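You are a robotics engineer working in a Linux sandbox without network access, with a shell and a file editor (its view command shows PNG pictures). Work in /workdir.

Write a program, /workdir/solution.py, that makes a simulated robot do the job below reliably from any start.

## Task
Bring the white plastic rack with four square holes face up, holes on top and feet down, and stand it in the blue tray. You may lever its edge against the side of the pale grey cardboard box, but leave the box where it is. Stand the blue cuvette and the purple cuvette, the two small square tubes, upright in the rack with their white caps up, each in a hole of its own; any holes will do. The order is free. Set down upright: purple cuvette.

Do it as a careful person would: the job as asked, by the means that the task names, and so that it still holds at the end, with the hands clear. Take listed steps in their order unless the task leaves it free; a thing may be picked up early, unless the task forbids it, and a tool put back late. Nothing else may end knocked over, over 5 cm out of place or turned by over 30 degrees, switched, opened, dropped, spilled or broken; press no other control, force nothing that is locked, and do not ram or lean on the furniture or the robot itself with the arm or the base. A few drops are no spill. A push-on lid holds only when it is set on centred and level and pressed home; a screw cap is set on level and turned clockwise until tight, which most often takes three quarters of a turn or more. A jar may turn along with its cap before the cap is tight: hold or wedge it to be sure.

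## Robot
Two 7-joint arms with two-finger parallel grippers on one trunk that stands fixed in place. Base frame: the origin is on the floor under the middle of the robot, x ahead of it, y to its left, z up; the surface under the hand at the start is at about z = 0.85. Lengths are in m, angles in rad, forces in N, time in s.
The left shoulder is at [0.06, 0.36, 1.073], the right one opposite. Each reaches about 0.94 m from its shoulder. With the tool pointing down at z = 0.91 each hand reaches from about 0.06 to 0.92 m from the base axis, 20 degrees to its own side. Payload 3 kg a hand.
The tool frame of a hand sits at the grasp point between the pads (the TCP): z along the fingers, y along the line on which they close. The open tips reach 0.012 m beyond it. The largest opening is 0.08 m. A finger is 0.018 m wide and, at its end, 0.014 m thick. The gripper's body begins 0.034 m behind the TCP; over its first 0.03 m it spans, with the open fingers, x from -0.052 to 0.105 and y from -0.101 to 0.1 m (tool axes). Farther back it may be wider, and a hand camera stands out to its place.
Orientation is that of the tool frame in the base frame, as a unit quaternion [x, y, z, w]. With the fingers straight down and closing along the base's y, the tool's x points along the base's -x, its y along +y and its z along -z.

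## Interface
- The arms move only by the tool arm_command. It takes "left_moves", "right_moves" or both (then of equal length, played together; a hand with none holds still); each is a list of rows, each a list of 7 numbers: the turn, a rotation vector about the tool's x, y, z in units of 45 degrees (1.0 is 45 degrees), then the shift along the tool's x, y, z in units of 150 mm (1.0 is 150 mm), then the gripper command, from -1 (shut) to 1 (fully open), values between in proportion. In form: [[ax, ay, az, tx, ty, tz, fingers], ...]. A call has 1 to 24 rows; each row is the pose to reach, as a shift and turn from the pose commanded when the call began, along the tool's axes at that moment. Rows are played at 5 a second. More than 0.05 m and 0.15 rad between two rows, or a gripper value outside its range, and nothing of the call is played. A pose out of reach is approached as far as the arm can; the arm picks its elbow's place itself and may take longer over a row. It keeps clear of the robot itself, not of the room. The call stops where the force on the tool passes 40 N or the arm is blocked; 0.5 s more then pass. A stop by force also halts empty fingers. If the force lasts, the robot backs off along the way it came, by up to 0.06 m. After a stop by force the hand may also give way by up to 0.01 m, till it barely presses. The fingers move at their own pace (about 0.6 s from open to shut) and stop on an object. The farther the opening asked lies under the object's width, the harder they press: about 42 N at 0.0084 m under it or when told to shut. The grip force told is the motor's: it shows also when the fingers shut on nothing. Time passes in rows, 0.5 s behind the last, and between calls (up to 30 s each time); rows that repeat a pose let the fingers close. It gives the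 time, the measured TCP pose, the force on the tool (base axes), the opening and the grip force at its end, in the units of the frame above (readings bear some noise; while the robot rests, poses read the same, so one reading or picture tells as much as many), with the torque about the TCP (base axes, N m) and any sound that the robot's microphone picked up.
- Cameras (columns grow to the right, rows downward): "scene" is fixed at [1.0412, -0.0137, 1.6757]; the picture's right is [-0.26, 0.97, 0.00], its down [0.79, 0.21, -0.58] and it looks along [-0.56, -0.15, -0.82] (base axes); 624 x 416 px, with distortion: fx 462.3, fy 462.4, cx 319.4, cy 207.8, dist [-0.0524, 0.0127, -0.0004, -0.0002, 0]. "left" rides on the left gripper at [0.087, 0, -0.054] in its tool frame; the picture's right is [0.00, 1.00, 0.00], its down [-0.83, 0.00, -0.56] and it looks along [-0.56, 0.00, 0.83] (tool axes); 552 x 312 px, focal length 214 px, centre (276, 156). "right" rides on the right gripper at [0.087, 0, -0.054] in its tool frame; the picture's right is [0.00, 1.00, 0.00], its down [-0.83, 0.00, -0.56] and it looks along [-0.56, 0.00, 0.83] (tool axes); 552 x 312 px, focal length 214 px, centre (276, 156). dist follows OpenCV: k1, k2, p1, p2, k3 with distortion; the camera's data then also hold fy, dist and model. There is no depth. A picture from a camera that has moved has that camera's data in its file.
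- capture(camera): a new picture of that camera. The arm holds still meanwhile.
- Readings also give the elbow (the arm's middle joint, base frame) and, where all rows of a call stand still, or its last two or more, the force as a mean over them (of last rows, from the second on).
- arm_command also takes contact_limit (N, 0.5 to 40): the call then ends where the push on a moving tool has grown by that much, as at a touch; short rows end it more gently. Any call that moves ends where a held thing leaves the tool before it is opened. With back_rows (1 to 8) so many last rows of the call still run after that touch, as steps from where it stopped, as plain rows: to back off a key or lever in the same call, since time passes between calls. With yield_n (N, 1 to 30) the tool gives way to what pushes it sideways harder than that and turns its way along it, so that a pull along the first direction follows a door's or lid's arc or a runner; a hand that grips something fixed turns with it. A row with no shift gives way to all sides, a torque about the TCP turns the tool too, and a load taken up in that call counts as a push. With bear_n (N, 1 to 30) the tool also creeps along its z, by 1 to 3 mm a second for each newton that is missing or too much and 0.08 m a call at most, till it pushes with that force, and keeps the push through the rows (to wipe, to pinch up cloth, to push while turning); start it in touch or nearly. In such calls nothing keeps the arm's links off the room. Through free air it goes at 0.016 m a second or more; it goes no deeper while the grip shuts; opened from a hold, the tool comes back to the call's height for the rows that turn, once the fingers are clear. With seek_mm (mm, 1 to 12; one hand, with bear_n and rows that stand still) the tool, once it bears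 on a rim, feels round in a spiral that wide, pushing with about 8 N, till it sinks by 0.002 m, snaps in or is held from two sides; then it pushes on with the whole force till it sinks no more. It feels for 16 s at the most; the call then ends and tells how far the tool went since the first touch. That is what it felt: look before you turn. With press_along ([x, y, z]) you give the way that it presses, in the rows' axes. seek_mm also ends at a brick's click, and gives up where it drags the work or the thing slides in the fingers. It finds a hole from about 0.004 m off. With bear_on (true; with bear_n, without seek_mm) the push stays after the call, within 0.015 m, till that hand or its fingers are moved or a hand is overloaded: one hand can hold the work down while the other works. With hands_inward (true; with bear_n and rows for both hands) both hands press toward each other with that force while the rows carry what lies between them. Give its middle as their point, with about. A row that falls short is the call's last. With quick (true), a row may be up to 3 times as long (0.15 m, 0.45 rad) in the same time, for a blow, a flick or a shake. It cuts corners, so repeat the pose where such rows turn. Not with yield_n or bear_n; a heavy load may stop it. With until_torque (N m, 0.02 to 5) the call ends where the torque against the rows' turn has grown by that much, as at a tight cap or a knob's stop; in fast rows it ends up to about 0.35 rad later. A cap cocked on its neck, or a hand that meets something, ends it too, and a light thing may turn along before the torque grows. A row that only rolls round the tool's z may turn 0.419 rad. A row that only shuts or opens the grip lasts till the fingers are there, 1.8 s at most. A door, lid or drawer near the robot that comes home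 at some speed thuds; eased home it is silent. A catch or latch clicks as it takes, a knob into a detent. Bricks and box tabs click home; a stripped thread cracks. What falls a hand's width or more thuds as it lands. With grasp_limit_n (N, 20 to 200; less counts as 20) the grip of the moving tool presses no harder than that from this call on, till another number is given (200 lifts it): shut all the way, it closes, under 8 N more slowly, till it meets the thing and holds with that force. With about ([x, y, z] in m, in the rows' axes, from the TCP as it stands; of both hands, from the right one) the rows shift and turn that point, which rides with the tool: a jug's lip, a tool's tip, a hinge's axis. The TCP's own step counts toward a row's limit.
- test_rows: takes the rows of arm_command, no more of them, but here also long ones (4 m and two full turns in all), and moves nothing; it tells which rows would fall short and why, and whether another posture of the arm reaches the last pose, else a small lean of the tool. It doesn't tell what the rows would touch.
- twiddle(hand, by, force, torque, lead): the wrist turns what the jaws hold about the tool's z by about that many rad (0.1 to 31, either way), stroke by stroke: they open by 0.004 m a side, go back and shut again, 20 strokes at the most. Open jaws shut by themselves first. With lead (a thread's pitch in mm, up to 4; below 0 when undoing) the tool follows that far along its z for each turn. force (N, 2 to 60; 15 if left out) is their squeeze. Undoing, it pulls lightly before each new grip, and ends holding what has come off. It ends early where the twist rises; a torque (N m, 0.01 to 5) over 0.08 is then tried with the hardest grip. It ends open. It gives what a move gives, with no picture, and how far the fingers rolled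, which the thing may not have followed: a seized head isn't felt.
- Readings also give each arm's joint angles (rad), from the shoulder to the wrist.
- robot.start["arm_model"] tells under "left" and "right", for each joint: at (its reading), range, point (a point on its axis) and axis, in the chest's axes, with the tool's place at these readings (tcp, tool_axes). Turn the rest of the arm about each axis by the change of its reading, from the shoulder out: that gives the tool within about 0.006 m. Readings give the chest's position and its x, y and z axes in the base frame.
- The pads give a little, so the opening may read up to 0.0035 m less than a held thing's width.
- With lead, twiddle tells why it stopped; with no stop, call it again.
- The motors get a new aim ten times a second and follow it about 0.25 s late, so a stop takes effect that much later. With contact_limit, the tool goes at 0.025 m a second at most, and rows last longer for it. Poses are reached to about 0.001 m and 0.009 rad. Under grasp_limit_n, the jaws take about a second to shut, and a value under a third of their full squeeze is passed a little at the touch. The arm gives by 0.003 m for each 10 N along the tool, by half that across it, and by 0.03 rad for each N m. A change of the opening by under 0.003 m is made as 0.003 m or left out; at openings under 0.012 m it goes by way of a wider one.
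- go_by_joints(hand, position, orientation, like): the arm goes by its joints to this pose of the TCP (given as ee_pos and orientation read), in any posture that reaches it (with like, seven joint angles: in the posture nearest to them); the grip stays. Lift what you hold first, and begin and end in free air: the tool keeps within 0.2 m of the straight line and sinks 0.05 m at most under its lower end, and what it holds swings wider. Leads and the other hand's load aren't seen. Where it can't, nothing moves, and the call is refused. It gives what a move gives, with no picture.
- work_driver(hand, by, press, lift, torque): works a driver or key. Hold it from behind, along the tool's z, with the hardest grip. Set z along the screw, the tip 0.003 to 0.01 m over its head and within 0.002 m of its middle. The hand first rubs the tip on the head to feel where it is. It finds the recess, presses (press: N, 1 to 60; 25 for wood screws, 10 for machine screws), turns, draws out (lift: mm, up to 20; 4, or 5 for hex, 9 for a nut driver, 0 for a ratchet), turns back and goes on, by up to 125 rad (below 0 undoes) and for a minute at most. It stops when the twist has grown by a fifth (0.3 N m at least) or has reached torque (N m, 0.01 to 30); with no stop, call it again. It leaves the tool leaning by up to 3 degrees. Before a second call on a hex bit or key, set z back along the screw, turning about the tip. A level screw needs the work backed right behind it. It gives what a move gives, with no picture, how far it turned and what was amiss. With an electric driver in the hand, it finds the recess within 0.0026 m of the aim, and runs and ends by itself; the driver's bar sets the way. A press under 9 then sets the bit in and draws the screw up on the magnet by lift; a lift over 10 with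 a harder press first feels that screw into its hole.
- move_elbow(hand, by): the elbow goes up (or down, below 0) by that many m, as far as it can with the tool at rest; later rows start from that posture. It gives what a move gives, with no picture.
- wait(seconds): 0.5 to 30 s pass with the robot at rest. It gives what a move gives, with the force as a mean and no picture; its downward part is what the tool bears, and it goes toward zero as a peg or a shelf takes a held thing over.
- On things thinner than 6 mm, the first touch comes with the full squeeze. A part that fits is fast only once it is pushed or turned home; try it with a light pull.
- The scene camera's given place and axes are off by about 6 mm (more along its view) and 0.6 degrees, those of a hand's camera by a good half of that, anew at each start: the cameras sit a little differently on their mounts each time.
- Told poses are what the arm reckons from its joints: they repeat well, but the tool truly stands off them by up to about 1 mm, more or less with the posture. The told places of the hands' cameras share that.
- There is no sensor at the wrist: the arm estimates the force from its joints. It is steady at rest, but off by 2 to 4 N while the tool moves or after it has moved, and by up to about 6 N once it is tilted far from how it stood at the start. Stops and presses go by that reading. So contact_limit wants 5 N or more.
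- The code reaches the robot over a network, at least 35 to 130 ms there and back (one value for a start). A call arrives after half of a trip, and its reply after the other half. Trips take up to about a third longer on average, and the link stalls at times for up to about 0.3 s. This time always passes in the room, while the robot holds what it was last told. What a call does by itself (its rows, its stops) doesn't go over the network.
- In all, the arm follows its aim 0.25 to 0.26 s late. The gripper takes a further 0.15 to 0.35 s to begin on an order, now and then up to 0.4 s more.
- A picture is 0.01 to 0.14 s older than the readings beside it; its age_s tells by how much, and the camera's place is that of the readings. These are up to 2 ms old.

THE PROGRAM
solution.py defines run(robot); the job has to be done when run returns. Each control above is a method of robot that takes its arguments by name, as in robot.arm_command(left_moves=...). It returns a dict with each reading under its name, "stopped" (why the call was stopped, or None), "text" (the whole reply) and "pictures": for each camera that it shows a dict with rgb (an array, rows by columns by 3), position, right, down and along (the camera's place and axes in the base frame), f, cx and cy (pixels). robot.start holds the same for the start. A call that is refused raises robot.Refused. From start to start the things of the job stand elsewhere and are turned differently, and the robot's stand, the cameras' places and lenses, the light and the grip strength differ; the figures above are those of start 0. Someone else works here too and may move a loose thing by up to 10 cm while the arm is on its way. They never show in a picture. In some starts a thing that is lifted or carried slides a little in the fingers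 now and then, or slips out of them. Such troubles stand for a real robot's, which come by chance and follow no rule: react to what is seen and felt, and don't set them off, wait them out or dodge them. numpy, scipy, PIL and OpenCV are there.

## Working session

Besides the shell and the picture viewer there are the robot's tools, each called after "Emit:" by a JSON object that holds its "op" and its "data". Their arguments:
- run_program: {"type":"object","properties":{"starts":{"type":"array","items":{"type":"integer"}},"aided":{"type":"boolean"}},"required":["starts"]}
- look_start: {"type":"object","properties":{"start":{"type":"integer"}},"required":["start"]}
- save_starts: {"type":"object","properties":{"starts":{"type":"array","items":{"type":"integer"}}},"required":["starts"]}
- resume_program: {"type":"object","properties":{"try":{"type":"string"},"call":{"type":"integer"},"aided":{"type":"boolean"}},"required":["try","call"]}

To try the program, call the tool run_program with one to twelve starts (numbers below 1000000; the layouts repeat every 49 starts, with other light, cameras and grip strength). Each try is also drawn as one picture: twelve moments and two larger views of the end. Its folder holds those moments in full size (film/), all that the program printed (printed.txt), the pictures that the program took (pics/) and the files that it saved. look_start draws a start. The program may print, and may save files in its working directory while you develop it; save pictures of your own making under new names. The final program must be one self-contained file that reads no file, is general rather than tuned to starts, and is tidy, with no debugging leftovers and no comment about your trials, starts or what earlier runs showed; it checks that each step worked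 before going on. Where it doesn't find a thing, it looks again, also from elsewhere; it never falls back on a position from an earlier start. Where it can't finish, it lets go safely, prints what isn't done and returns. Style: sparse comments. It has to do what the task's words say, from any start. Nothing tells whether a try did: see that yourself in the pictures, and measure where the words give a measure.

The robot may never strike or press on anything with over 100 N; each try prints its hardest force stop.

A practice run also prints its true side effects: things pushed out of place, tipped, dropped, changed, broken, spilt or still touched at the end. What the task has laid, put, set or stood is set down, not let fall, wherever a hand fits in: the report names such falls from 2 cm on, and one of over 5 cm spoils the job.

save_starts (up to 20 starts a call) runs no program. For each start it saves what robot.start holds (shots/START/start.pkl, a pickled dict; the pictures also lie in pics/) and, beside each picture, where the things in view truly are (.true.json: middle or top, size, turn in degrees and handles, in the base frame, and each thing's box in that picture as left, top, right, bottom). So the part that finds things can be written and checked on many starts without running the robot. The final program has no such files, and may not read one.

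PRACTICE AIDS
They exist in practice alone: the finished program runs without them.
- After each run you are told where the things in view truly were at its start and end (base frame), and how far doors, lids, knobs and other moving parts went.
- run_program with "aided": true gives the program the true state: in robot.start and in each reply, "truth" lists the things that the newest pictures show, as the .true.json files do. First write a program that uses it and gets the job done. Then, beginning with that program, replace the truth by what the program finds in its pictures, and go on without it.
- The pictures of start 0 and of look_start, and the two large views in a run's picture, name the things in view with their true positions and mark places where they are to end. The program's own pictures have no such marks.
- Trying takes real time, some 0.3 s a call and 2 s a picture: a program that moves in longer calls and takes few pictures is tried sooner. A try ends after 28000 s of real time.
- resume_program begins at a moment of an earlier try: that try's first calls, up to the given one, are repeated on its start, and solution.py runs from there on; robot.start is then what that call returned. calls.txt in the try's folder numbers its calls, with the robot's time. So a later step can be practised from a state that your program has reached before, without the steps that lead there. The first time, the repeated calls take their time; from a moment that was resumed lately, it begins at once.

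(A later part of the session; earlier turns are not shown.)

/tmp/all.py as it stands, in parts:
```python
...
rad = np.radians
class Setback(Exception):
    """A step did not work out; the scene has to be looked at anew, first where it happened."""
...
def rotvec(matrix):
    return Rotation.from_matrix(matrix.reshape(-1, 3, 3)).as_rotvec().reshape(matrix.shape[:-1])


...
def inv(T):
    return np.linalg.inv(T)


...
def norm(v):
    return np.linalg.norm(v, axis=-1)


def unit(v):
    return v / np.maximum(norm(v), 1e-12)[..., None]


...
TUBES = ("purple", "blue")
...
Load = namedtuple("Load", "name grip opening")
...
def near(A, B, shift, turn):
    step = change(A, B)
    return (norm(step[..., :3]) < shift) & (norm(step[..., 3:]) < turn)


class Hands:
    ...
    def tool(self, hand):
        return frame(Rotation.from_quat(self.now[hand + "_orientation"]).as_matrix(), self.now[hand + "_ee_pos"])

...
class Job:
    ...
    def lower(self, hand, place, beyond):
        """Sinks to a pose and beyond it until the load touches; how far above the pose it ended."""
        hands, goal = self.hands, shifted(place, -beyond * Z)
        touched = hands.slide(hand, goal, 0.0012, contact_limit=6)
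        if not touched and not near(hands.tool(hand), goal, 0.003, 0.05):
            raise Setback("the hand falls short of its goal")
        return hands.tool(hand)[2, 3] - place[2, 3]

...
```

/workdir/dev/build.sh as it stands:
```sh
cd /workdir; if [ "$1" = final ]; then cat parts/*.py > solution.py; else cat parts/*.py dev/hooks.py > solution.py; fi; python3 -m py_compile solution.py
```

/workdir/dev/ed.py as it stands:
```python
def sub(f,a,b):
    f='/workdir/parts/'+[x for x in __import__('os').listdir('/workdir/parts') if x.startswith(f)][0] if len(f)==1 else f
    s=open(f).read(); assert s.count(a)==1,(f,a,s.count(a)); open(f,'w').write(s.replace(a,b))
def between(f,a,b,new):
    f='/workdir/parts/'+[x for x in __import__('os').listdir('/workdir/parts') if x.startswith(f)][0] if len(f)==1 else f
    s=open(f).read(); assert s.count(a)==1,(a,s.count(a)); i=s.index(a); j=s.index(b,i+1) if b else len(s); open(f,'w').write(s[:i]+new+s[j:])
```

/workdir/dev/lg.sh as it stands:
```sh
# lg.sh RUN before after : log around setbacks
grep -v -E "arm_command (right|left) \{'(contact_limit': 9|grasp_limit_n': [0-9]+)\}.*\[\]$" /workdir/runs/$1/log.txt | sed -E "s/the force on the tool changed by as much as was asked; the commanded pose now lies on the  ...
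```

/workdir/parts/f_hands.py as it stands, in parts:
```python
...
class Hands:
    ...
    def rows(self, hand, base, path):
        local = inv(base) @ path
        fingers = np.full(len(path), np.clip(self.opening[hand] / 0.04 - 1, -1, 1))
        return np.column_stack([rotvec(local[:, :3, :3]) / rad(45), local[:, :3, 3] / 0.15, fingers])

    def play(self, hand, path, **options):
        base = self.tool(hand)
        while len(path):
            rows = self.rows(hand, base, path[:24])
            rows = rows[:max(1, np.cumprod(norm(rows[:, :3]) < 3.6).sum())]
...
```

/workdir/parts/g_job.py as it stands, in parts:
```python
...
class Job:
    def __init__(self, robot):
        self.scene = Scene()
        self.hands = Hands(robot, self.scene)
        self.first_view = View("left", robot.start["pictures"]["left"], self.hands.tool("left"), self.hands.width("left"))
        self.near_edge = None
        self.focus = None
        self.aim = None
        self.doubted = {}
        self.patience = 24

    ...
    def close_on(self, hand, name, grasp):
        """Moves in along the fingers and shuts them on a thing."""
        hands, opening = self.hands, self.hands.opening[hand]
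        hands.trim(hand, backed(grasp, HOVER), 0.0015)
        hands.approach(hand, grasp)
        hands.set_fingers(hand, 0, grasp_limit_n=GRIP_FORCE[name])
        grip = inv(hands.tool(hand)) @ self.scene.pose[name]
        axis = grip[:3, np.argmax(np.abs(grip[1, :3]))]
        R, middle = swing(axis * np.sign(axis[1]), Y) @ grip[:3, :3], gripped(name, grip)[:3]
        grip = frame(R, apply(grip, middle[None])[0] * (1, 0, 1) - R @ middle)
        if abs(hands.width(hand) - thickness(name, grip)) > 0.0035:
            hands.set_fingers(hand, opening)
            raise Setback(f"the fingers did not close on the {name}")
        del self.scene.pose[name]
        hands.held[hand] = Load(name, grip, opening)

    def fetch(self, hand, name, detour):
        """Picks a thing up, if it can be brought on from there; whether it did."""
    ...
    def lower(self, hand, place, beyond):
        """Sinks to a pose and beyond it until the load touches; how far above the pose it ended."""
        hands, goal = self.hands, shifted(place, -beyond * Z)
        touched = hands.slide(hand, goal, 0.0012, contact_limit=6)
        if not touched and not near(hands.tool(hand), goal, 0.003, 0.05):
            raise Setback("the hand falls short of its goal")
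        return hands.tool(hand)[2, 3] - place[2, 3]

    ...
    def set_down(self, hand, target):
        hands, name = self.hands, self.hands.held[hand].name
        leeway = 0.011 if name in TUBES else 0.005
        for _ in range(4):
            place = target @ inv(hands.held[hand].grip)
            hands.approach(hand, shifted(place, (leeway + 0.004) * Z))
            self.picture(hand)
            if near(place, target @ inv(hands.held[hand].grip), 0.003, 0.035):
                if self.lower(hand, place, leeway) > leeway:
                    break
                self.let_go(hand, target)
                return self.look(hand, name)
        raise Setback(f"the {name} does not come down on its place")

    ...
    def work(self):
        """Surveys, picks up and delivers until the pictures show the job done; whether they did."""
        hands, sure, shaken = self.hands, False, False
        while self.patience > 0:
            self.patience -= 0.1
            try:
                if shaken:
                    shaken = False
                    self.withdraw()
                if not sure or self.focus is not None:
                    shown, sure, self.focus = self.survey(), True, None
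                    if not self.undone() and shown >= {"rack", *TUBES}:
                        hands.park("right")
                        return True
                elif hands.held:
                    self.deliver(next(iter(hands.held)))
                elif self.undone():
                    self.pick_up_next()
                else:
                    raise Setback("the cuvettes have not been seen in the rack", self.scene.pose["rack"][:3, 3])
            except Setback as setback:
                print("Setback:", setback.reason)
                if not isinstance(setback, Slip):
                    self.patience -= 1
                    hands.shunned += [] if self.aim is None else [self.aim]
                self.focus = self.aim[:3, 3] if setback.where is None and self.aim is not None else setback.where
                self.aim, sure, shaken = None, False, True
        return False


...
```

Emit:
{"op": "run_program", "data": {"starts": [38,16,31,32,22,9,37,21,25,4], "aided": true}}

```text
start 38: the program ran to its end; ended at 294 s after 220 calls; force stops 0; side effects: none; picture: runs/015_start38/film.png
truly, at the start (base frame, m): cuvette rack middle [0.724, -0.312, 0.86], turned 127.0 degrees; coupon tray top [0.668, -0.06, 0.854], turned 80.0 degrees; blue cuvette middle [0.56, -0.124, 0.856], turned 180.0 degrees; purple cuvette middle [0.58, -0.244, 0.856], turned 180.0 degrees; prism spectrometer telescope middle [0.781, 0.29, 1.041], turned to 0.0 degrees (shut 0.0, open 70.0); blue specimen tray middle [0.668, -0.06, 0.858], turned 80.0 degrees; spectrometer cover middle [0.906, 0.297, 0.997], its own corners [[1.105, 0.551, 0.906], [0.716, 0.385, 0.854], [0.617, 0.114, 0.85], [1.2, 0.215, 0.85]], 42% lying open; box of spare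 lamps middle [0.851, -0.2, 0.91], turned -90.0 degrees
truly, at the end (base frame, m): cuvette rack middle [0.669, -0.06, 0.864], turned -100.0 degrees; coupon tray top [0.668, -0.06, 0.854], turned 80.0 degrees; blue cuvette middle [0.666, -0.076, 0.883], turned 170.0 degrees; purple cuvette middle [0.677, -0.009, 0.883], turned -100.0 degrees; cream dust cover middle [0.172, -0.684, 0.919], its own corners [[0.414, -0.49, 0.845], [-0.073, -0.497, 0.839], [-0.038, -0.911, 0.868], [0.379, -0.897, 0.85]], 54% lying open
truly, parts that move: prism spectrometer telescope turns from 0 (shut) to 70 (open) degrees: 0 at the start, 0 to 0 on the way, 0 at the end
Setback: the rack has left the fingers
Done: the rack stands in the tray with both cuvettes in it.

start 16: the program ran to its end; ended at 2804 s after 2542 calls; force stops 0; side effects: none; picture: runs/015_start16/film.png
truly, at the start (base frame, m): cuvette rack middle [0.748, -0.2, 0.923], turned 180.0 degrees; coupon tray top [0.819, -0.002, 0.854], turned 9.0 degrees; blue cuvette middle [0.56, -0.124, 0.856], turned -180.0 degrees; purple cuvette middle [0.58, -0.244, 0.856], turned -180.0 degrees; prism spectrometer telescope middle [0.781, 0.29, 1.041], turned to 0.0 degrees (shut 0.0, open 70.0); blue specimen tray middle [0.819, -0.002, 0.858], turned 9.0 degrees; spectrometer cover middle [0.905, 0.297, 0.997], its own corners [[1.104, 0.551, 0.906], [0.716, 0.385, 0.854], [0.617, 0.115, 0.85], [1.2, 0.215, 0.85]], 42% lying open; box of spare lamps middle [0.85, -0.2, 0.91], turned -90.0 degrees
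truly, at the end (base frame, m): cuvette rack middle [0.591, -0.4, 0.86], turned -150.0 degrees; coupon tray top [0.819, -0.002, 0.854], turned 9.0 degrees; blue cuvette middle [0.56, -0.124, 0.856], turned -180.0 degrees; purple cuvette middle [0.58, -0.244, 0.856], turned -180.0 degrees; cream dust cover middle [0.172, -0.684, 0.919], its own corners [[0.414, -0.49, 0.845], [-0.073, -0.497, 0.839], [-0.038, -0.911, 0.868], [0.38, -0.896, 0.85]], 54% lying open
truly, parts that move: prism spectrometer telescope turns from 0 (shut) to 70 (open) degrees: 0 at the start, 0 to 0 on the way, 0 at the end
Not done: rack, purple, blue

start 31: the program ran to its end; ended at 291 s after 217 calls; force stops 0; side effects: none; picture: runs/015_start31/film.png
truly, at the start (base frame, m): cuvette rack middle [0.698, -0.25, 0.923], turned 180.0 degrees; coupon tray top [0.799, -0.041, 0.854], turned -170.0 degrees; blue cuvette middle [0.51, -0.174, 0.856], turned -180.0 degrees; purple cuvette middle [0.53, -0.294, 0.856], turned -180.0 degrees; prism spectrometer telescope middle [0.731, 0.24, 1.041], turned to 0.0 degrees (shut 0.0, open 70.0); blue specimen tray middle [0.799, -0.041, 0.858], turned -170.0 degrees; spectrometer cover middle [0.855, 0.247, 0.997], its own corners [[1.054, 0.501, 0.906], [0.666, 0.335, 0.854], [0.567, 0.065, 0.85], [1.15, 0.165, 0.85]], 42% lying open
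truly, at the end (base frame, m): cuvette rack middle [0.786, -0.027, 0.864], turned 10.0 degrees; coupon tray top [0.799, -0.041, 0.854], turned -171.0 degrees; blue cuvette middle [0.77, -0.031, 0.883], turned -80.0 degrees; purple cuvette middle [0.737, -0.036, 0.883], turned -80.0 degrees
truly, parts that move: prism spectrometer telescope turns from 0 (shut) to 70 (open) degrees: 0 at the start, 0 to 0 on the way, 0 at the end; corner counter second cupboard door turns from 0 (shut) to 105 (open) degrees: 0 at the start, 0 to 0 on the way, 0 at the end
Setback: the hand falls short of its goal
Done: the rack stands in the tray with both cuvettes in it.

start 32: the program ran to its end; ended at 580 s after 456 calls; force stops 0; side effects: none; picture: runs/015_start32/film.png
truly, at the start (base frame, m): cuvette rack middle [0.698, -0.2, 0.923], turned 180.0 degrees; coupon tray top [0.8, 0.013, 0.854], turned 176.0 degrees; blue cuvette middle [0.51, -0.124, 0.856], turned -180.0 degrees; purple cuvette middle [0.53, -0.244, 0.856], turned -180.0 degrees; prism spectrometer telescope middle [0.731, 0.29, 1.041], turned to 0.0 degrees (shut 0.0, open 70.0); blue specimen tray middle [0.8, 0.013, 0.858], turned 176.0 degrees; spectrometer cover middle [0.855, 0.297, 0.997], its own corners [[1.054, 0.551, 0.906], [0.666, 0.385, 0.854], [0.567, 0.115, 0.85], [1.15, 0.215, 0.85]], 42% lying open; box of spare lamps middle [0.8, -0.2, 0.91], turned -90.0 degrees
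truly, at the end (base frame, m): cuvette rack middle [0.801, 0.013, 0.864], turned -4.0 degrees; coupon tray top [0.8, 0.013, 0.854], turned 176.0 degrees; blue cuvette middle [0.75, 0.016, 0.883], turned 176.0 degrees; purple cuvette middle [0.786, 0.015, 0.883], turned 85.0 degrees
truly, parts that move: prism spectrometer telescope turns from 0 (shut) to 70 (open) degrees: 0 at the start, 0 to 0 on the way, 0 at the end; corner counter second cupboard door turns from 0 (shut) to 105 (open) degrees: 0 at the start, 0 to 0 on the way, 0 at the end
Setback: the purple has left the fingers
Setback: the purple does not come down on its place
Setback: the purple has left the fingers
Done: the rack stands in the tray with both cuvettes in it.

start 22: the program ran to its end; ended at 288 s after 221 calls; force stops 0; side effects: none; picture: runs/015_start22/film.png
truly, at the start (base frame, m): cuvette rack middle [0.598, -0.2, 0.923], turned 180.0 degrees; coupon tray top [0.446, 0.0, 0.854], turned -2.0 degrees; blue cuvette middle [0.41, -0.124, 0.856], turned -180.0 degrees; purple cuvette middle [0.43, -0.244, 0.856], turned -180.0 degrees; prism spectrometer telescope middle [0.631, 0.29, 1.041], turned to 0.0 degrees (shut 0.0, open 70.0); spectrometer cover middle [0.755, 0.297, 0.997], its own corners [[0.954, 0.551, 0.906], [0.566, 0.385, 0.854], [0.467, 0.115, 0.85], [1.05, 0.215, 0.85]], 42% lying open; prism spectrometer middle [0.868, 0.305, 0.99], turned -180.0 degrees; box of spare lamps middle [0.7, -0.2, 0.91], turned -90.0 degrees; blue specimen tray middle [0.446, 0.0, 0.858], turned -2.0 degrees
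truly, at the end (base frame, m): cuvette rack middle [0.446, 0.001, 0.864], turned 178.0 degrees; coupon tray top [0.446, 0.0, 0.854], turned -2.0 degrees; blue cuvette middle [0.396, 0.002, 0.883], turned 178.0 degrees; purple cuvette middle [0.463, 0.001, 0.883], turned 178.0 degrees; prism spectrometer telescope middle [0.631, 0.29, 1.041], turned to 0.0 degrees (shut 0.0, open 70.0)
truly, parts that move: prism spectrometer telescope turns from 0 (shut) to 70 (open) degrees: 0 at the start, 0 to 0 on the way, 0 at the end; second corner wall socket switch turns from -7 (shut) to 7 (open) degrees: -7 at the start, -7 to -7 on the way, -7 at the end; corner counter second cupboard door turns from 0 (shut) to 105 (open) degrees: 0 at the start, 0 to 0 on the way, 0 at the end
Setback: the blue has left the fingers
Setback: the purple has left the fingers
Setback: the purple has left the fingers
Setback: the purple has left the fingers
Done: the rack stands in the tray with both cuvettes in it.

start 9: the program ran to its end; ended at 213 s after 161 calls; force stops 0; side effects: none; picture: runs/015_start9/film.png
truly, at the start (base frame, m): cuvette rack middle [0.648, -0.25, 0.923], turned 180.0 degrees; coupon tray top [0.457, -0.044, 0.854], turned 169.0 degrees; blue cuvette middle [0.46, -0.174, 0.856], turned -180.0 degrees; purple cuvette middle [0.48, -0.294, 0.856], turned -180.0 degrees; prism spectrometer telescope middle [0.681, 0.24, 1.041], turned to 0.0 degrees (shut 0.0, open 70.0); spectrometer cover middle [0.805, 0.247, 0.997], its own corners [[1.004, 0.501, 0.906], [0.616, 0.335, 0.854], [0.517, 0.065, 0.85], [1.1, 0.165, 0.85]], 42% lying open; blue specimen tray middle [0.457, -0.044, 0.858], turned 169.0 degrees; prism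 spectrometer middle [0.918, 0.255, 0.99], turned -180.0 degrees; box of spare lamps middle [0.75, -0.25, 0.91], turned -90.0 degrees
truly, at the end (base frame, m): cuvette rack middle [0.456, -0.044, 0.864], turned 169.0 degrees; coupon tray top [0.457, -0.044, 0.854], turned 169.0 degrees; blue cuvette middle [0.472, -0.047, 0.883], turned 169.0 degrees; purple cuvette middle [0.408, -0.034, 0.883], turned 169.0 degrees
truly, parts that move: prism spectrometer telescope turns from 0 (shut) to 70 (open) degrees: 0 at the start, 0 to 0 on the way, 0 at the end
Done: the rack stands in the tray with both cuvettes in it.

start 37: the program ran to its end; ended at 238 s after 179 calls; force stops 0; side effects: none; picture: runs/015_start37/film.png
truly, at the start (base frame, m): cuvette rack middle [0.694, -0.241, 0.86], turned 179.0 degrees; coupon tray top [0.687, -0.081, 0.854], turned 86.0 degrees; blue cuvette middle [0.56, -0.124, 0.856], turned -180.0 degrees; purple cuvette middle [0.58, -0.244, 0.856], turned -180.0 degrees; prism spectrometer telescope middle [0.781, 0.29, 1.041], turned to 0.0 degrees (shut 0.0, open 70.0); spectrometer cover middle [0.905, 0.297, 0.997], its own corners [[1.104, 0.551, 0.906], [0.716, 0.385, 0.854], [0.617, 0.115, 0.85], [1.2, 0.215, 0.85]], 42% lying open; blue specimen tray middle [0.687, -0.081, 0.858], turned 86.0 degrees; prism spectrometer middle [1.018, 0.305, 0.99], turned -180.0 degrees
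truly, at the end (base frame, m): cuvette rack middle [0.672, -0.081, 0.864], turned 86.0 degrees; coupon tray top [0.687, -0.081, 0.854], turned 86.0 degrees; blue cuvette middle [0.675, -0.029, 0.883], turned -4.0 degrees; purple cuvette middle [0.67, -0.097, 0.883], turned 176.0 degrees; cream dust cover middle [0.172, -0.684, 0.919], its own corners [[0.414, -0.49, 0.845], [-0.073, -0.497, 0.839], [-0.038, -0.911, 0.868], [0.38, -0.896, 0.85]], 54% lying open
truly, parts that move: prism spectrometer telescope turns from 0 (shut) to 70 (open) degrees: 0 at the start, 0 to 0 on the way, 0 at the end
Setback: the blue is not seen where it was
Done: the rack stands in the tray with both cuvettes in it.

start 21: the program ran to its end; ended at 429 s after 315 calls; force stops 0; side effects: none; picture: runs/015_start21/film.png
truly, at the start (base frame, m): cuvette rack middle [0.698, -0.2, 0.923], turned 180.0 degrees; coupon tray top [0.615, -0.025, 0.854], turned 84.0 degrees; blue cuvette middle [0.51, -0.124, 0.856], turned -180.0 degrees; purple cuvette middle [0.53, -0.244, 0.856], turned -180.0 degrees; prism spectrometer telescope middle [0.731, 0.29, 1.041], turned to 0.0 degrees (shut 0.0, open 70.0); blue specimen tray middle [0.615, -0.025, 0.858], turned 84.0 degrees; spectrometer cover middle [0.855, 0.297, 0.997], its own corners [[1.054, 0.551, 0.906], [0.666, 0.385, 0.854], [0.567, 0.115, 0.85], [1.15, 0.215, 0.85]], 42% lying open
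truly, at the end (base frame, m): cuvette rack middle [0.615, -0.025, 0.864], turned -95.0 degrees; coupon tray top [0.615, -0.025, 0.854], turned 84.0 degrees; blue cuvette middle [0.62, 0.026, 0.883], turned 175.0 degrees; purple cuvette middle [0.614, -0.04, 0.883], turned -95.0 degrees
truly, parts that move: prism spectrometer telescope turns from 0 (shut) to 70 (open) degrees: 0 at the start, 0 to 0 on the way, 0 at the end
Setback: the blue has left the fingers
Setback: the blue has left the fingers
Setback: the purple has left the fingers
Setback: the blue has left the fingers
Done: the rack stands in the tray with both cuvettes in it.

start 25: the program ran to its end; ended at 231 s after 175 calls; force stops 0; side effects: none; picture: runs/015_start25/film.png
truly, at the start (base frame, m): cuvette rack middle [0.748, -0.2, 0.923], turned 180.0 degrees; coupon tray top [0.707, 0.015, 0.854], turned 0.0 degrees; blue cuvette middle [0.56, -0.124, 0.856], turned -180.0 degrees; purple cuvette middle [0.58, -0.244, 0.856], turned -180.0 degrees; prism spectrometer telescope middle [0.781, 0.29, 1.041], turned to 0.0 degrees (shut 0.0, open 70.0); blue specimen tray middle [0.707, 0.015, 0.858], turned 0.0 degrees; spectrometer cover middle [0.905, 0.297, 0.997], its own corners [[1.104, 0.551, 0.906], [0.716, 0.385, 0.854], [0.617, 0.115, 0.85], [1.2, 0.215, 0.85]], 42% lying open
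truly, at the end (base frame, m): cuvette rack middle [0.692, 0.001, 0.864], turned -179.0 degrees; coupon tray top [0.707, 0.015, 0.854], turned 0.0 degrees; blue cuvette middle [0.641, 0.0, 0.883], turned -179.0 degrees; purple cuvette middle [0.709, 0.0, 0.883], turned -179.0 degrees; cream dust cover middle [0.172, -0.684, 0.919], its own corners [[0.414, -0.49, 0.845], [-0.073, -0.497, 0.839], [-0.038, -0.911, 0.868], [0.38, -0.896, 0.85]], 54% lying open
truly, parts that move: prism spectrometer telescope turns from 0 (shut) to 70 (open) degrees: 0 at the start, 0 to 0 on the way, 0 at the end
Done: the rack stands in the tray with both cuvettes in it.

start 4: the program ran to its end; ended at 207 s after 159 calls; force stops 0; side effects: none; picture: runs/015_start4/film.png
truly, at the start (base frame, m): cuvette rack middle [0.698, -0.2, 0.923], turned 180.0 degrees; coupon tray top [0.618, 0.017, 0.854], turned 1.0 degrees; blue cuvette middle [0.51, -0.124, 0.856], turned -180.0 degrees; purple cuvette middle [0.53, -0.244, 0.856], turned -180.0 degrees; prism spectrometer telescope middle [0.731, 0.29, 1.041], turned to 0.0 degrees (shut 0.0, open 70.0); spectrometer cover middle [0.855, 0.297, 0.997], its own corners [[1.054, 0.551, 0.906], [0.666, 0.385, 0.854], [0.567, 0.115, 0.85], [1.15, 0.215, 0.85]], 42% lying open; blue specimen tray middle [0.618, 0.017, 0.858], turned 1.0 degrees; prism spectrometer middle [0.968, 0.305, 0.99], turned -180.0 degrees; box of spare lamps middle [0.8, -0.2, 0.91], turned -90.0 degrees
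truly, at the end (base frame, m): cuvette rack middle [0.619, 0.002, 0.864], turned -179.0 degrees; coupon tray top [0.618, 0.017, 0.854], turned 1.0 degrees; blue cuvette middle [0.569, 0.001, 0.883], turned -180.0 degrees; purple cuvette middle [0.636, 0.003, 0.883], turned -179.0 degrees
truly, parts that move: prism spectrometer telescope turns from 0 (shut) to 70 (open) degrees: 0 at the start, 0 to 0 on the way, 0 at the end; corner counter second cupboard door turns from 0 (shut) to 105 (open) degrees: 0 at the start, 0 to 0 on the way, 0 at the end
Done: the rack stands in the tray with both cuvettes in it.
```

```bash
cd /workdir && grep -l leant runs/015*/log.txt; sed -n 6,75p runs/015_start16/log.txt | sed -E 's/-?0\.00/0/g; s/stopped in row.*force on the tool changed.*/touch/' | cut -c1-230 | grep -v "contact_limit\|grasp_limit"; python3 dev/sim.py 16 16 | tail -1
```

```text
  18.4 c016 identify 4v missing [] box:0.99/275 tray:0.98/299 rack:0.88/481 ERR[ 0.5  2.  -0.5] tilt65 purple:0.92/232 ERR[ 0.6  1.1 -0.3] tilt89 blue:0.95/232 ERR[-0.3  1.   0. ] tilt89 undone ['rack', 'purple', 'blue'] [6.3s]
  32.3 c023 calibrate [ 0.3 -2.2 -3.5 -2.3  0.1 -2.6] [ 0.6  2.3 -6.7 -0.7 -1.6  4.6] 
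  32.3 c026 plan_pick right rack at (748.4 -198.6 922.5|x 0.42 0 0.91 z -0.91 0 0.42) tool (752.4 -198.7 941.7|x -0.76 0 -0.64 z 0.64 0 -0.76) grip (15.4 0.0 12.2|x -0.91 0 -0.42 z 0.42 0 -0.91) open 0.050 
  35.6 c028 refit rack d[-0.2 -1.4  0.1] r[-0.1 -0.1 -0. ] q0.82/124 ERR[ 0.3 -0.1 -0.4] tilt65 
  43.9 c034 in_hand rack (15.8 -0.8 11.4|x -0.91 0 -0.42 z 0.42 0 -0.91) d[ 0.3 -0.8 -0.6] r[ 0.1 -0.  -0.1] q0.74/86 ERR[-0.3  0.8 -0.8] tilt65 [1.5s]
  43.9 c035   test: right hand would fall short: row 19, 20, 21, 22, 23, 24 (row 19: joint 7 at its end (1 is at the shoulder); short by 04 m and 1.134 rad; another posture of t
  43.9 c035 way_to NONE (783.2 8.5 904.2|x 0.90 0.15 0.42 z 0.41 0.07 -0.91) q[ 0.5  0.4 -0.3  2.  -0.5  0.   0.7] 
  43.9 c035 way_to NONE (798.0 11.0 904.2|x 0.90 0.15 0.42 z 0.41 0.07 -0.91) q[ 0.5  0.4 -0.3  2.  -0.5  0.   0.7] 
  43.9 c035 way_to NONE (812.8 13.5 904.2|x 0.90 0.15 0.42 z 0.41 0.07 -0.91) q[ 0.5  0.4 -0.3  2.  -0.5  0.   0.7] 
  43.9 c036 plan_place right bench (591.2 -400.0 860.0|x 1.00 0 0 z 0 0 1.00) tool (610.3 -399.3 900.5|x -0.91 0 0.42 z -0.42 0 -0.91) top 0.976 
  49.5 c038 in_hand rack (15.8 -0.6 11.6|x -0.91 0 -0.42 z 0.42 0 -0.91) d[-0.   0.2  0.2] r[-0.1  0.1 -0.1] q0.79/86 ERR[ 0.5  0.3 -1.1] tilt0 [1.4s]
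  54.7 c042 in_hand rack (16.0 -0.4 11.5|x -0.91 0 -0.42 z 0.42 0 -0.91) d[ 0.2  0.3 -0.1] r[-0.  -0.1  0.1] q0.83/86 ERR[-0.3  0.1 -0.9] tilt1 
  57.4 c043 lower 0.7 
  62.7 c047 refit rack d[-0.7  1.1 -0.4] r[ 0.  -0.1  0.2] q0.88/130 ERR[-0.5  0.1 -0.4] tilt0 
  62.7 c048 plan_pick right rack at (590.5 -398.9 859.6|x 1.00 0 0 z 0 0 1.00) tool (591.8 -398.9 865.1|x -0.97 0 0.26 z -0.26 0 -0.97) grip (-0.2 -0.0 5.7|x -0.97 0 -0.26 z 0.26 0 -0.97) open 0.050 
  64.8 c050 refit rack d[-0.   0.  -0.1] r[-0.   0.2  0.2] q0.92/129 ERR[-0.5  0.1 -0.5] tilt0 
  71.4 c054 in_hand rack (0.2 -0.3 5.6|x -0.97 0 -0.26 z 0.26 0 -0.97) d[-0.1 -0.3  0.1] r[-0.   0.1 -0.1] q0.81/81 ERR[-0.5 -0.2 -0.3] tilt0 
  71.4 c055   test: right hand would fall short: row 19 (row 19: the arm is stretched; short by 0.033 m and 5.061 rad; another posture of the arm reaches the last pose)
  71.4 c055 way_to NONE (800.4 11.9 904.3|x 0.95 0.16 0.25 z 0.25 0.04 -0.97) q[-0.1  0.3  0.   2.1 -0.   1.  -0.1] 
  71.4 c056   test: right hand would fall short: row 19 (row 19: the arm is stretched; short by 0.035 m and 5.236 rad; another posture of the arm reaches the last pose)
  71.4 c056 way_to NONE (815.2 14.4 904.3|x 0.95 0.16 0.25 z 0.25 0.04 -0.97) q[-0.1  0.3  0.   2.1 -0.   1.  -0.1] 
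  71.4 c057 plan_place right bench (591.2 -400.0 860.0|x 1.00 0 0 z 0 0 1.00) tool (592.8 -399.7 900.3|x -0.97 0 0.26 z -0.26 0 -0.97) top 0.930 
  73.5 c059 in_hand rack (0.2 -0.6 5.8|x -0.97 0 -0.26 z 0.26 0 -0.97) d[ 0.  -0.3  0.2] r[-0.  0.  0.] q0.83/81 ERR[ 0.1  0.3 -1.1] tilt0 
  76.3 c062 in_hand rack (0.1 -0.5 5.7|x -0.97 0 -0.26 z 0.26 0 -0.97) d[-0.2  0.1 -0. ] r[-0.  -0.1  0. ] q0.83/81 ERR[ 0.3  0.1 -0.7] tilt0 
  79.5 c063 lower -0.7 
  84.4 c067 refit rack d[ 1.   0.7 -0.3] r[-0.   0.2 -0.1] q0.93/130 ERR[ 0.1 -0.3 -0.3] tilt0 
  84.4 c068 plan_pick right rack at (592.1 -399.3 859.7|x 1.00 0 0 z 0 0 1.00) tool (593.4 -399.3 865.1|x -0.97 0 0.26 z -0.26 0 -0.97) grip (-0.2 0.0 5.6|x -0.97 0 -0.26 z 0.26 0 -0.97) open 0.050 
  86.4 c070 refit rack d[-0.   0.2 -0.2] r[ 0.  -0.   0.1] q0.89/131 ERR[ 0.1 -0.1 -0.5] tilt0 
  92.8 c074 in_hand rack (0.4 -0.2 5.4|x -0.97 0 -0.26 z 0.26 0 -0.97) d[ 0.4 -0.2 -0.2] r[-0.  -0.1 -0. ] q0.81/81 ERR[-0.7 -0.2 -0.2] tilt0 
  92.8 c075   test: right hand would fall short: row 19 (row 19: the arm is stretched; short by 0.034 m and 5.079 rad; another posture of the arm reaches the last pose)
  92.8 c075 way_to NONE (800.2 12.0 904.1|x 0.95 0.16 0.26 z 0.25 0.04 -0.97) q[-0.1  0.3  0.   2.1 -0.   1.  -0.1] 
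  92.8 c076   test: right hand would fall short: row 19 (row 19: the arm is stretched; short by 0.036 m and 5.271 rad; another posture of the arm reaches the last pose)
  92.8 c076 way_to NONE (815.0 14.5 904.1|x 0.95 0.16 0.26 z 0.25 0.04 -0.97) q[-0.1  0.3  0.   2.1 -0.   1.  -0.1] 
  92.8 c076 way_to NONE (829.8 17.0 904.1|x 0.95 0.16 0.26 z 0.25 0.04 -0.97) q[-0.1  0.3  0.   2.1 -0.   1.  -0.1] 
  92.8 c077 plan_place right bench (591.2 -400.0 860.0|x 1.00 0 0 z 0 0 1.00) tool (592.9 -399.8 900.1|x -0.97 0 0.26 z -0.26 0 -0.97) top 0.930 
  95.0 c079 in_hand rack (-0.1 -0.3 5.6|x -0.96 0 -0.26 z 0.26 0 -0.96) d[-0.5 -0.1  0.2] r[ 0.  -0.1 -0.1] q0.82/80 ERR[0.4 0.1 0. ] tilt0 
  98.7 c083 in_hand rack (-0.1 -0.4 5.5|x -0.96 0 -0.26 z 0.26 0 -0.96) d[ 0.  -0.1 -0.1] r[-0.  -0.1  0.1] q0.83/79 ERR[ 0.1 -0.1 -0.7] tilt0 
 101.8 c084 lower -0.5 
 107.4 c088 refit rack d[ 0.4  0.2 -0.3] r[ 0.   0.2 -0.2] q0.90/130 ERR[-0.5  0.2 -0.3] tilt0 
 107.4 c089 plan_pick right rack at (591.5 -399.8 859.7|x 1.00 0 0 z 0 0 1.00) tool (592.8 -399.8 865.1|x -0.97 0 0.26 z -0.26 0 -0.97) grip (-0.2 -0.0 5.6|x -0.97 0 -0.26 z 0.26 0 -0.97) open 0.050 
 109.4 c091 refit rack d[ 0.1  0.1 -0.1] r[ 0. -0. -0.] q0.92/130 ERR[-0.3  0.2 -0.4] tilt0 
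 116.9 c096 in_hand rack (0.3 -0.3 5.7|x -0.97 0 -0.26 z 0.26 0 -0.97) d[ 0.6 -0.3  0.1] r[-0.  -0.1 -0. ] q0.81/81 ERR[-0.6  0.2 -0.1] tilt0 
 116.9 c097   test: right hand would fall short: row 19 (row 19: the arm is stretched; short by 0.034 m and 5.044 rad; another posture of the arm reaches the last pose)
 116.9 c097 way_to NONE (800.3 11.9 904.5|x 0.95 0.16 0.26 z 0.25 0.04 -0.97) q[-0.1  0.3  0.   2.1 -0.   1.  -0.1] 
 116.9 c098   test: right hand would fall short: row 19 (row 19: the arm is stretched; short by 0.035 m and 5.271 rad; another posture of the arm reaches the last pose)
 116.9 c098 way_to NONE (815.1 14.4 904.5|x 0.95 0.16 0.26 z 0.25 0.04 -0.97) q[-0.1  0.3  0.   2.1 -0.   1.  -0.1] 
 116.9 c099 plan_place right bench (591.2 -400.0 860.0|x 1.00 0 0 z 0 0 1.00) tool (592.9 -399.7 900.5|x -0.97 0 0.26 z -0.26 0 -0.97) top 0.930 
 119.0 c101 in_hand rack (0.2 -0.7 5.6|x -0.96 0 -0.26 z 0.26 0 -0.96) d[-0.1 -0.4 -0.1] r[-0.  -0.1 -0.1] q0.82/81 ERR[-0.5 -0.1 -0.6] tilt0 
 121.8 c104 in_hand rack (0.1 -0.1 5.9|x -0.97 0 -0.26 z 0.26 0 -0.97) d[-0.1  0.6  0.3] r[0.1 0.  0.1] q0.82/81 ERR[-0.4  0.2 -0.7] tilt0 
 124.8 c105 lower -0.3 
 130.1 c109 refit rack d[ 0.4  0.6 -0.4] r[ 0.   0.1 -0. ] q0.90/130 ERR[-0.4  0.6 -0.4] tilt0 
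 130.1 c110 plan_pick right rack at (591.6 -399.4 859.6|x 1.00 0 0 z 0 0 1.00) tool (592.9 -399.4 865.2|x -0.97 0 0.26 z -0.26 0 -0.97) grip (-0.2 -0.0 5.7|x -0.97 0 -0.26 z 0.26 0 -0.97) open 0.050 
 131.8 c112 refit rack d[-0.3 -0.1  0.1] r[ 0.   0.1 -0.1] q0.92/129 ERR[-0.7  0.5 -0.3] tilt0 
16 True r:rack >tray r:blue >bench r:blue >hole v3 r:purple >bench r:purple >hole v3 5s elbow 1.15
```

```bash
cd /workdir && python3 - <<'E'
exec(open('dev/ed.py').read())
sub('f','''        local = inv(base) @ path
        fingers = np.full(len(path), np.clip(self.opening[hand] / 0.04 - 1, -1, 1))
        return np.column_stack([rotvec(local[:, :3, :3]) / rad(45), local[:, :3, 3] / 0.15, fingers])
''','''        local = inv(base) @ path
        turns = rotvec(local[:, :3, :3])
        for before, turn in zip(turns, turns[1:]):
            if norm(turn - before) > np.pi:
                turn -= 2 * np.pi * unit(turn)
        fingers = np.full(len(path), np.clip(self.opening[hand] / 0.04 - 1, -1, 1))
        return np.column_stack([turns / rad(45), local[:, :3, 3] / 0.15, fingers])
''')
sub('g','''        hands.held[hand] = Load(name, grip, opening)
''','''        hands.held[hand] = Load(name, grip, opening)
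        hands.shunned.append(grasp)
''')
sub('g','self.patience -= 0.1','self.patience -= 0.2')
sub('g','self.patience = 24','self.patience = 28')
E
for r in 31 32 22; do echo == $r; W=200 sh dev/lg.sh 015_start$r 5 2 3 | grep -v way_to | head -26; done
```

```text
== 31
 144.5 c106 in_hand blue (0.5 -0.7 13.3|x 0 0.01 -1.00 z -1.00 0 0) d[0.3 0.3 0.4] r[ 0. -0.1 -0. ] q0.79/35 ERR[-2.2 0.9 0. ] tilt1 
 144.5 c106 refit rack d[ 0.1 -0.2 0.2] r[-0. -0.1 0.1] q0.92/116 ERR[0.1 1.3 0.2] tilt0 
 147.4 c108 in_hand blue (0.3 -0.6 12.7|x 0 0.01 -1.00 z -1.00 0 0) d[-0.2 0.1 -0.6] r[-0.1 -0. 0. ] q0.86/38 ERR[-1.6 1.1 0.3] tilt1 
 147.4 c108 refit rack d[-0.1 -0.1 0.2] r[-0. -0. 0.] q0.89/81 ERR[-0.1 1.2 0.4] tilt0 
 149.2 c111 right {'contact_limit': 6} z0.8961 e1.18 w0.0120 27.3 [-0.8, -1.0, 4.3] []
 154.2 c111 PRINT Setback: the hand falls short of its goal
 155.5 c114 move_elbow right {} z0.9322 e1.19 w0.0120 27.3 [0.9, 0.2, -1.4] ['right hand out of reach, approached as far as the arm can: row 1']
 165.0 c118 in_hand blue (0.9 0.1 13.0|x 0 0 -1.00 z -1.00 0 0) d[0.6 0.7 0.3] r[-0.1 0. 0.1] q0.92/34 ERR[0.2 1.1 0.2] tilt1 
== 32
 185.2 c138 move_elbow right {} z0.9161 e1.28 w0.0307 0.2 [0.0, -1.8, 2.0] []
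 186.3 c139 refit purple d[-0. -0.6 -0. ] r[0. 0. 0.6] q0.78/52 ERR[-0.1 0.1 -0.2] tilt89 
 192.6 c143 in_hand purple (-16.1 -0.2 18.4|x 0.90 0 -0.43 z -0.43 0 -0.90) d[-0.2 -0.2 -0.3] r[-0. 0.5 -0.1] q0.70/17 ERR[-0.8 -0. 0.1] tilt89 
 192.6 c144 plan_place right bench (541.1 -220.0 876.0|x 0 0 1.00 z -0.50 -0.87 0) tool (536.5 -228.4 933.5|x 0.22 0.37 0.90 z 0.45 0.78 -0.43) top 0.964 
 192.6 c145 right {} z0.9636 e1.33 w0.0000 17.4 [0.1, -1.2, 1.2] ['stopped in row 6 (right hand): the held thing left the tool; the commanded pose is now the measured one']
 194.5 c145 PRINT Setback: the purple has left the fingers
 204.7 c155 seek rack 3v (368.0 -144.9 885.6|x 0.10 -0.99 0.11 z 0.73 0 -0.68) q0.30/216 ERR[-434. -157.9 21.6] tilt0 [2.0s]
 204.7 c155 seek purple 3v (478.1 -233.8 856.4|x -0.81 0.59 0 z 0 0 1.00) q0.96/172 ERR[0.1 0.2 0.4] tilt89 
--
 303.3 c239 plan_place right bench (541.1 -160.0 876.0|x 0 0 1.00 z 0 -1.00 0) tool (541.1 -170.1 933.0|x 0 0.33 0.94 z 0 0.94 -0.33) top 0.963 
 309.4 c242 in_hand purple (-17.3 -0.2 16.8|x 0.94 0 -0.34 z -0.34 0 -0.94) d[ 0. -0.2 0. ] r[-0. 0.4 -0.1] q0.77/17 ERR[ 0.6 1.1 -0.4] tilt1 
 312.3 c246 in_hand purple (-18.1 -0.2 14.7|x 0.94 0 -0.33 z -0.33 0 -0.94) d[-0.8 -0. -2.1] r[ 0. -0.4 -0. ] q0.34/15 ERR[ 0. -0.9 14.5] tilt0 
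 312.3 c247 right {'contact_limit': 6} z0.9126 e1.34 w0.0120 22.0 [2.3, -2.5, 0.3] ["stopped in row 4 (right hand): touch"]
 313.6 c247 lower 14.6 
 313.6 c247 PRINT Setback: the purple does not come down on its place
 320.3 c252 in_hand purple (-17.2 -0.2 17.1|x 0.94 0 -0.34 z -0.34 0 -0.94) d[ 0.1 -0. 0.3] r[-0. -0.1 -0. ] q0.07/19 ERR[-13.6 -3.8 3.9] tilt70 
 323.2 c255 in_hand purple (-16.9 -0.2 17.7|x 0.94 0 -0.34 z -0.34 0 -0.94) d[ 0.4 -0. 0.9] r[ 0. -0.2 -0. ] q0.08/18 ERR[ -3.2 -14.3 3.4] tilt70 
 323.2 c257 right {} z0.9803 e1.39 w0.0000 16.4 [1.2, -2.4, 1.7] ['stopped in row 5 (right hand): the held thing left the tool; the commanded pose is now the measured one']
 324.7 c257 PRINT Setback: the purple has left the fingers
 334.0 c267 seek rack 3v (797.9 34.2 855.5|x 0.99 0.11 -0.11 z -0.15 0.39 -0.91) q0.63/27 ERR[-4.1 21.2 -8.5] tilt0 [2.2s]
 334.0 c267 seek purple 3v (526.5 -271.1 856.3|x 0.89 -0.46 0 z 0 0 1.00) q0.95/172 ERR[ 0.5 -0.1 0.3] tilt89 
== 22
 62.6 c043 refit rack d[ 0.7 0.4 -0.5] r[-0. 0.1 0.4] q0.89/129 ERR[ 1. -0.5 0.2] tilt0 
 62.6 c044 test: right hand would fall short: row 15.. (row 15: joint 2, 7 at its end ; short by 01 m and 0.576 rad; another posture of the arm re
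 62.6 c045 plan_pick right blue at (409.8 -123.5 856.2|x 0 1.00 0 z 0 0 1.00) tool (409.9 -100.3 866.2|x 0 -0.77 0.64 z 0 -0.64 -0.77) grip (11.4 -0.0 22.6|x -0.77 0 -0.64 z 0.64 0 -0.77) open 0.031 
 67.1 c047 refit blue d[ 0.3 -1. 0. ] r[ 0. 0. -0.3] q0.86/52 ERR[ 0.1 -0.5 0.2] tilt89 
 74.3 c053 right {} z0.8957 e1.36 w0.0000 17.9 [0.6, 0.3, 0.5] ['stopped in row 5 (right hand): the held thing left the tool; the commanded pose is now the measured one']
 75.6 c053 PRINT Setback: the blue has left the fingers
 86.6 c064 seek blue 3v (409.4 -123.2 856.5|x 0.01 1.00 0 z 0 0 1.00) q0.96/172 ERR[ 0.4 -0.2 0.5] tilt89 
 86.6 c064 identify 3v missing [] box:0.93/41 tray:0.99/244 purple:0.95/174 ERR[ 0. -1. 0.5] tilt89 rack:0.88/332 ERR[ 0.8 1. -0.2] tilt0 blue:0.96/172 ERR[ 0.4 -0.2 0.5] tilt89 undone ['purple', 'blu
--
 152.7 c114 identify 3v missing [] box:0.68/34 tray:0.99/285 purple:0.92/70 ERR[-0.5 -1.4 0.3] tilt89 rack:0.88/354 ERR[ 0.4 0. -0.4] tilt0 blue:0.88/118 ERR[0.1 0.6 0.1] tilt0 undone ['purple'] 
 152.7 c115 test: right hand would fall short: row 17 (row 17: joint 2, 7 at its end ; short by 02 m and 0.052 rad; another posture of the arm reaches th
 152.7 c116 plan_pick right purple at (429.5 -245.4 856.3|x 0 1.00 0 z 0 0 1.00) tool (429.5 -221.9 866.0|x 0 -0.71 0.71 z 0 -0.71 -0.71) grip (9.8 0.0 23.5|x -0.71 0 -0.71 z 0.71 0 -0.71) open 0.031 
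 155.9 c118 refit purple d[ 0.6 -0. 0.1] r[-0. -0. 0.1] q0.83/52 ERR[ 0.1 -1.4 0.4] tilt89 
 160.9 c121 right {} z0.9006 e1.38 w0.0000 17.4 [-0.3, 0.1, 1.0] ['stopped in row 5 (right hand): the held thing left the tool; the commanded pose is now the measured one']
 162.4 c121 PRINT Setback: the purple has left the fingers
 174.6 c133 seek purple 3v (430.5 -243.6 856.5|x 0 1.00 0 z 0 0 1.00) q0.95/177 ERR[ 0.5 -0.6 0.5] tilt89 
 174.6 c133 identify 3v missing [] box:0.96/79 tray:0.98/189 rack:0.87/237 ERR[ 1.2 2.8 -0.3] tilt0 blue:0.90/90 ERR[ 1.2 3.3 -0.1] tilt0 purple:0.95/177 ERR[ 0.5 -0.6 0.5] tilt89 undone ['purple'] 
--
 174.6 c135 plan_pick right purple at (430.5 -243.6 856.5|x 0 1.00 0 z 0 0 1.00) tool (430.6 -220.0 866.1|x 0 -0.71 0.71 z 0 -0.71 -0.71) grip (9.9 0.0 23.4|x -0.71 0 -0.71 z 0.71 0 -0.71) open 0.031 
 178.5 c137 refit purple d[-0.5 -0.2 0.1] r[-0. 0. 0.2] q0.95/52 ERR[ 0.1 -0.8 0.6] tilt89 
 185.9 c142 in_hand purple (11.1 0.1 21.3|x -0.71 0 -0.70 z 0.70 0 -0.71) d[ 1.1 0.1 -1.8] r[-0. 0.1 0. ] q0.85/32 ERR[ 0. -0.5 1.7] tilt89 
 185.9 c143 plan_place right bench (441.5 -220.0 876.0|x 0 0 1.00 z 0.50 -0.87 0) tool (445.3 -226.3 933.9|x 0.35 -0.61 -0.71 z -0.35 0.62 -0.70) top 0.964 
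 185.9 c144 right {} z0.9649 e1.40 w0.0000 18.2 [0.3, 0.5, 0.2] ['heard: thud', 'stopped in row 6 (right hand): the held thing left the tool; the commanded pose is now the measured one']
 187.9 c144 PRINT Setback: the purple has left the fingers
 198.0 c154 seek purple 3v (433.5 -244.2 856.5|x -0.05 1.00 0 z 0 0 1.00) q0.92/180 ERR[ 0.5 -0.2 0.5] tilt89 
 198.0 c154 identify 3v missing [] box:0.96/78 tray:0.98/192 rack:0.87/245 ERR[ 0.9 2.8 -0.3] tilt0 blue:0.85/94 ERR[0.8 3.1 0.1] tilt0 purple:0.92/180 ERR[ 0.5 -0.2 0.5] tilt89 undone ['purple'] 
```

```bash
cd /workdir && python3 - <<'E'
exec(open('dev/ed.py').read())
sub('g','not near(hands.tool(hand), goal, 0.003, 0.05):\n            raise Setback("the hand falls short of its goal")\n        return','not near(hands.tool(hand), goal, beyond + 0.002, 0.05):\n            raise Setback("the hand falls short of its goal")\n        return')
sub('g','leeway = 0.011 if name in TUBES else 0.005','leeway = 0.019 if name in TUBES else 0.005')
sub('g','if self.lower(hand, place, leeway) > leeway:','if self.lower(hand, place, min(leeway, 0.011)) > leeway:')
E
sh dev/build.sh
```

```text
(no output)
```

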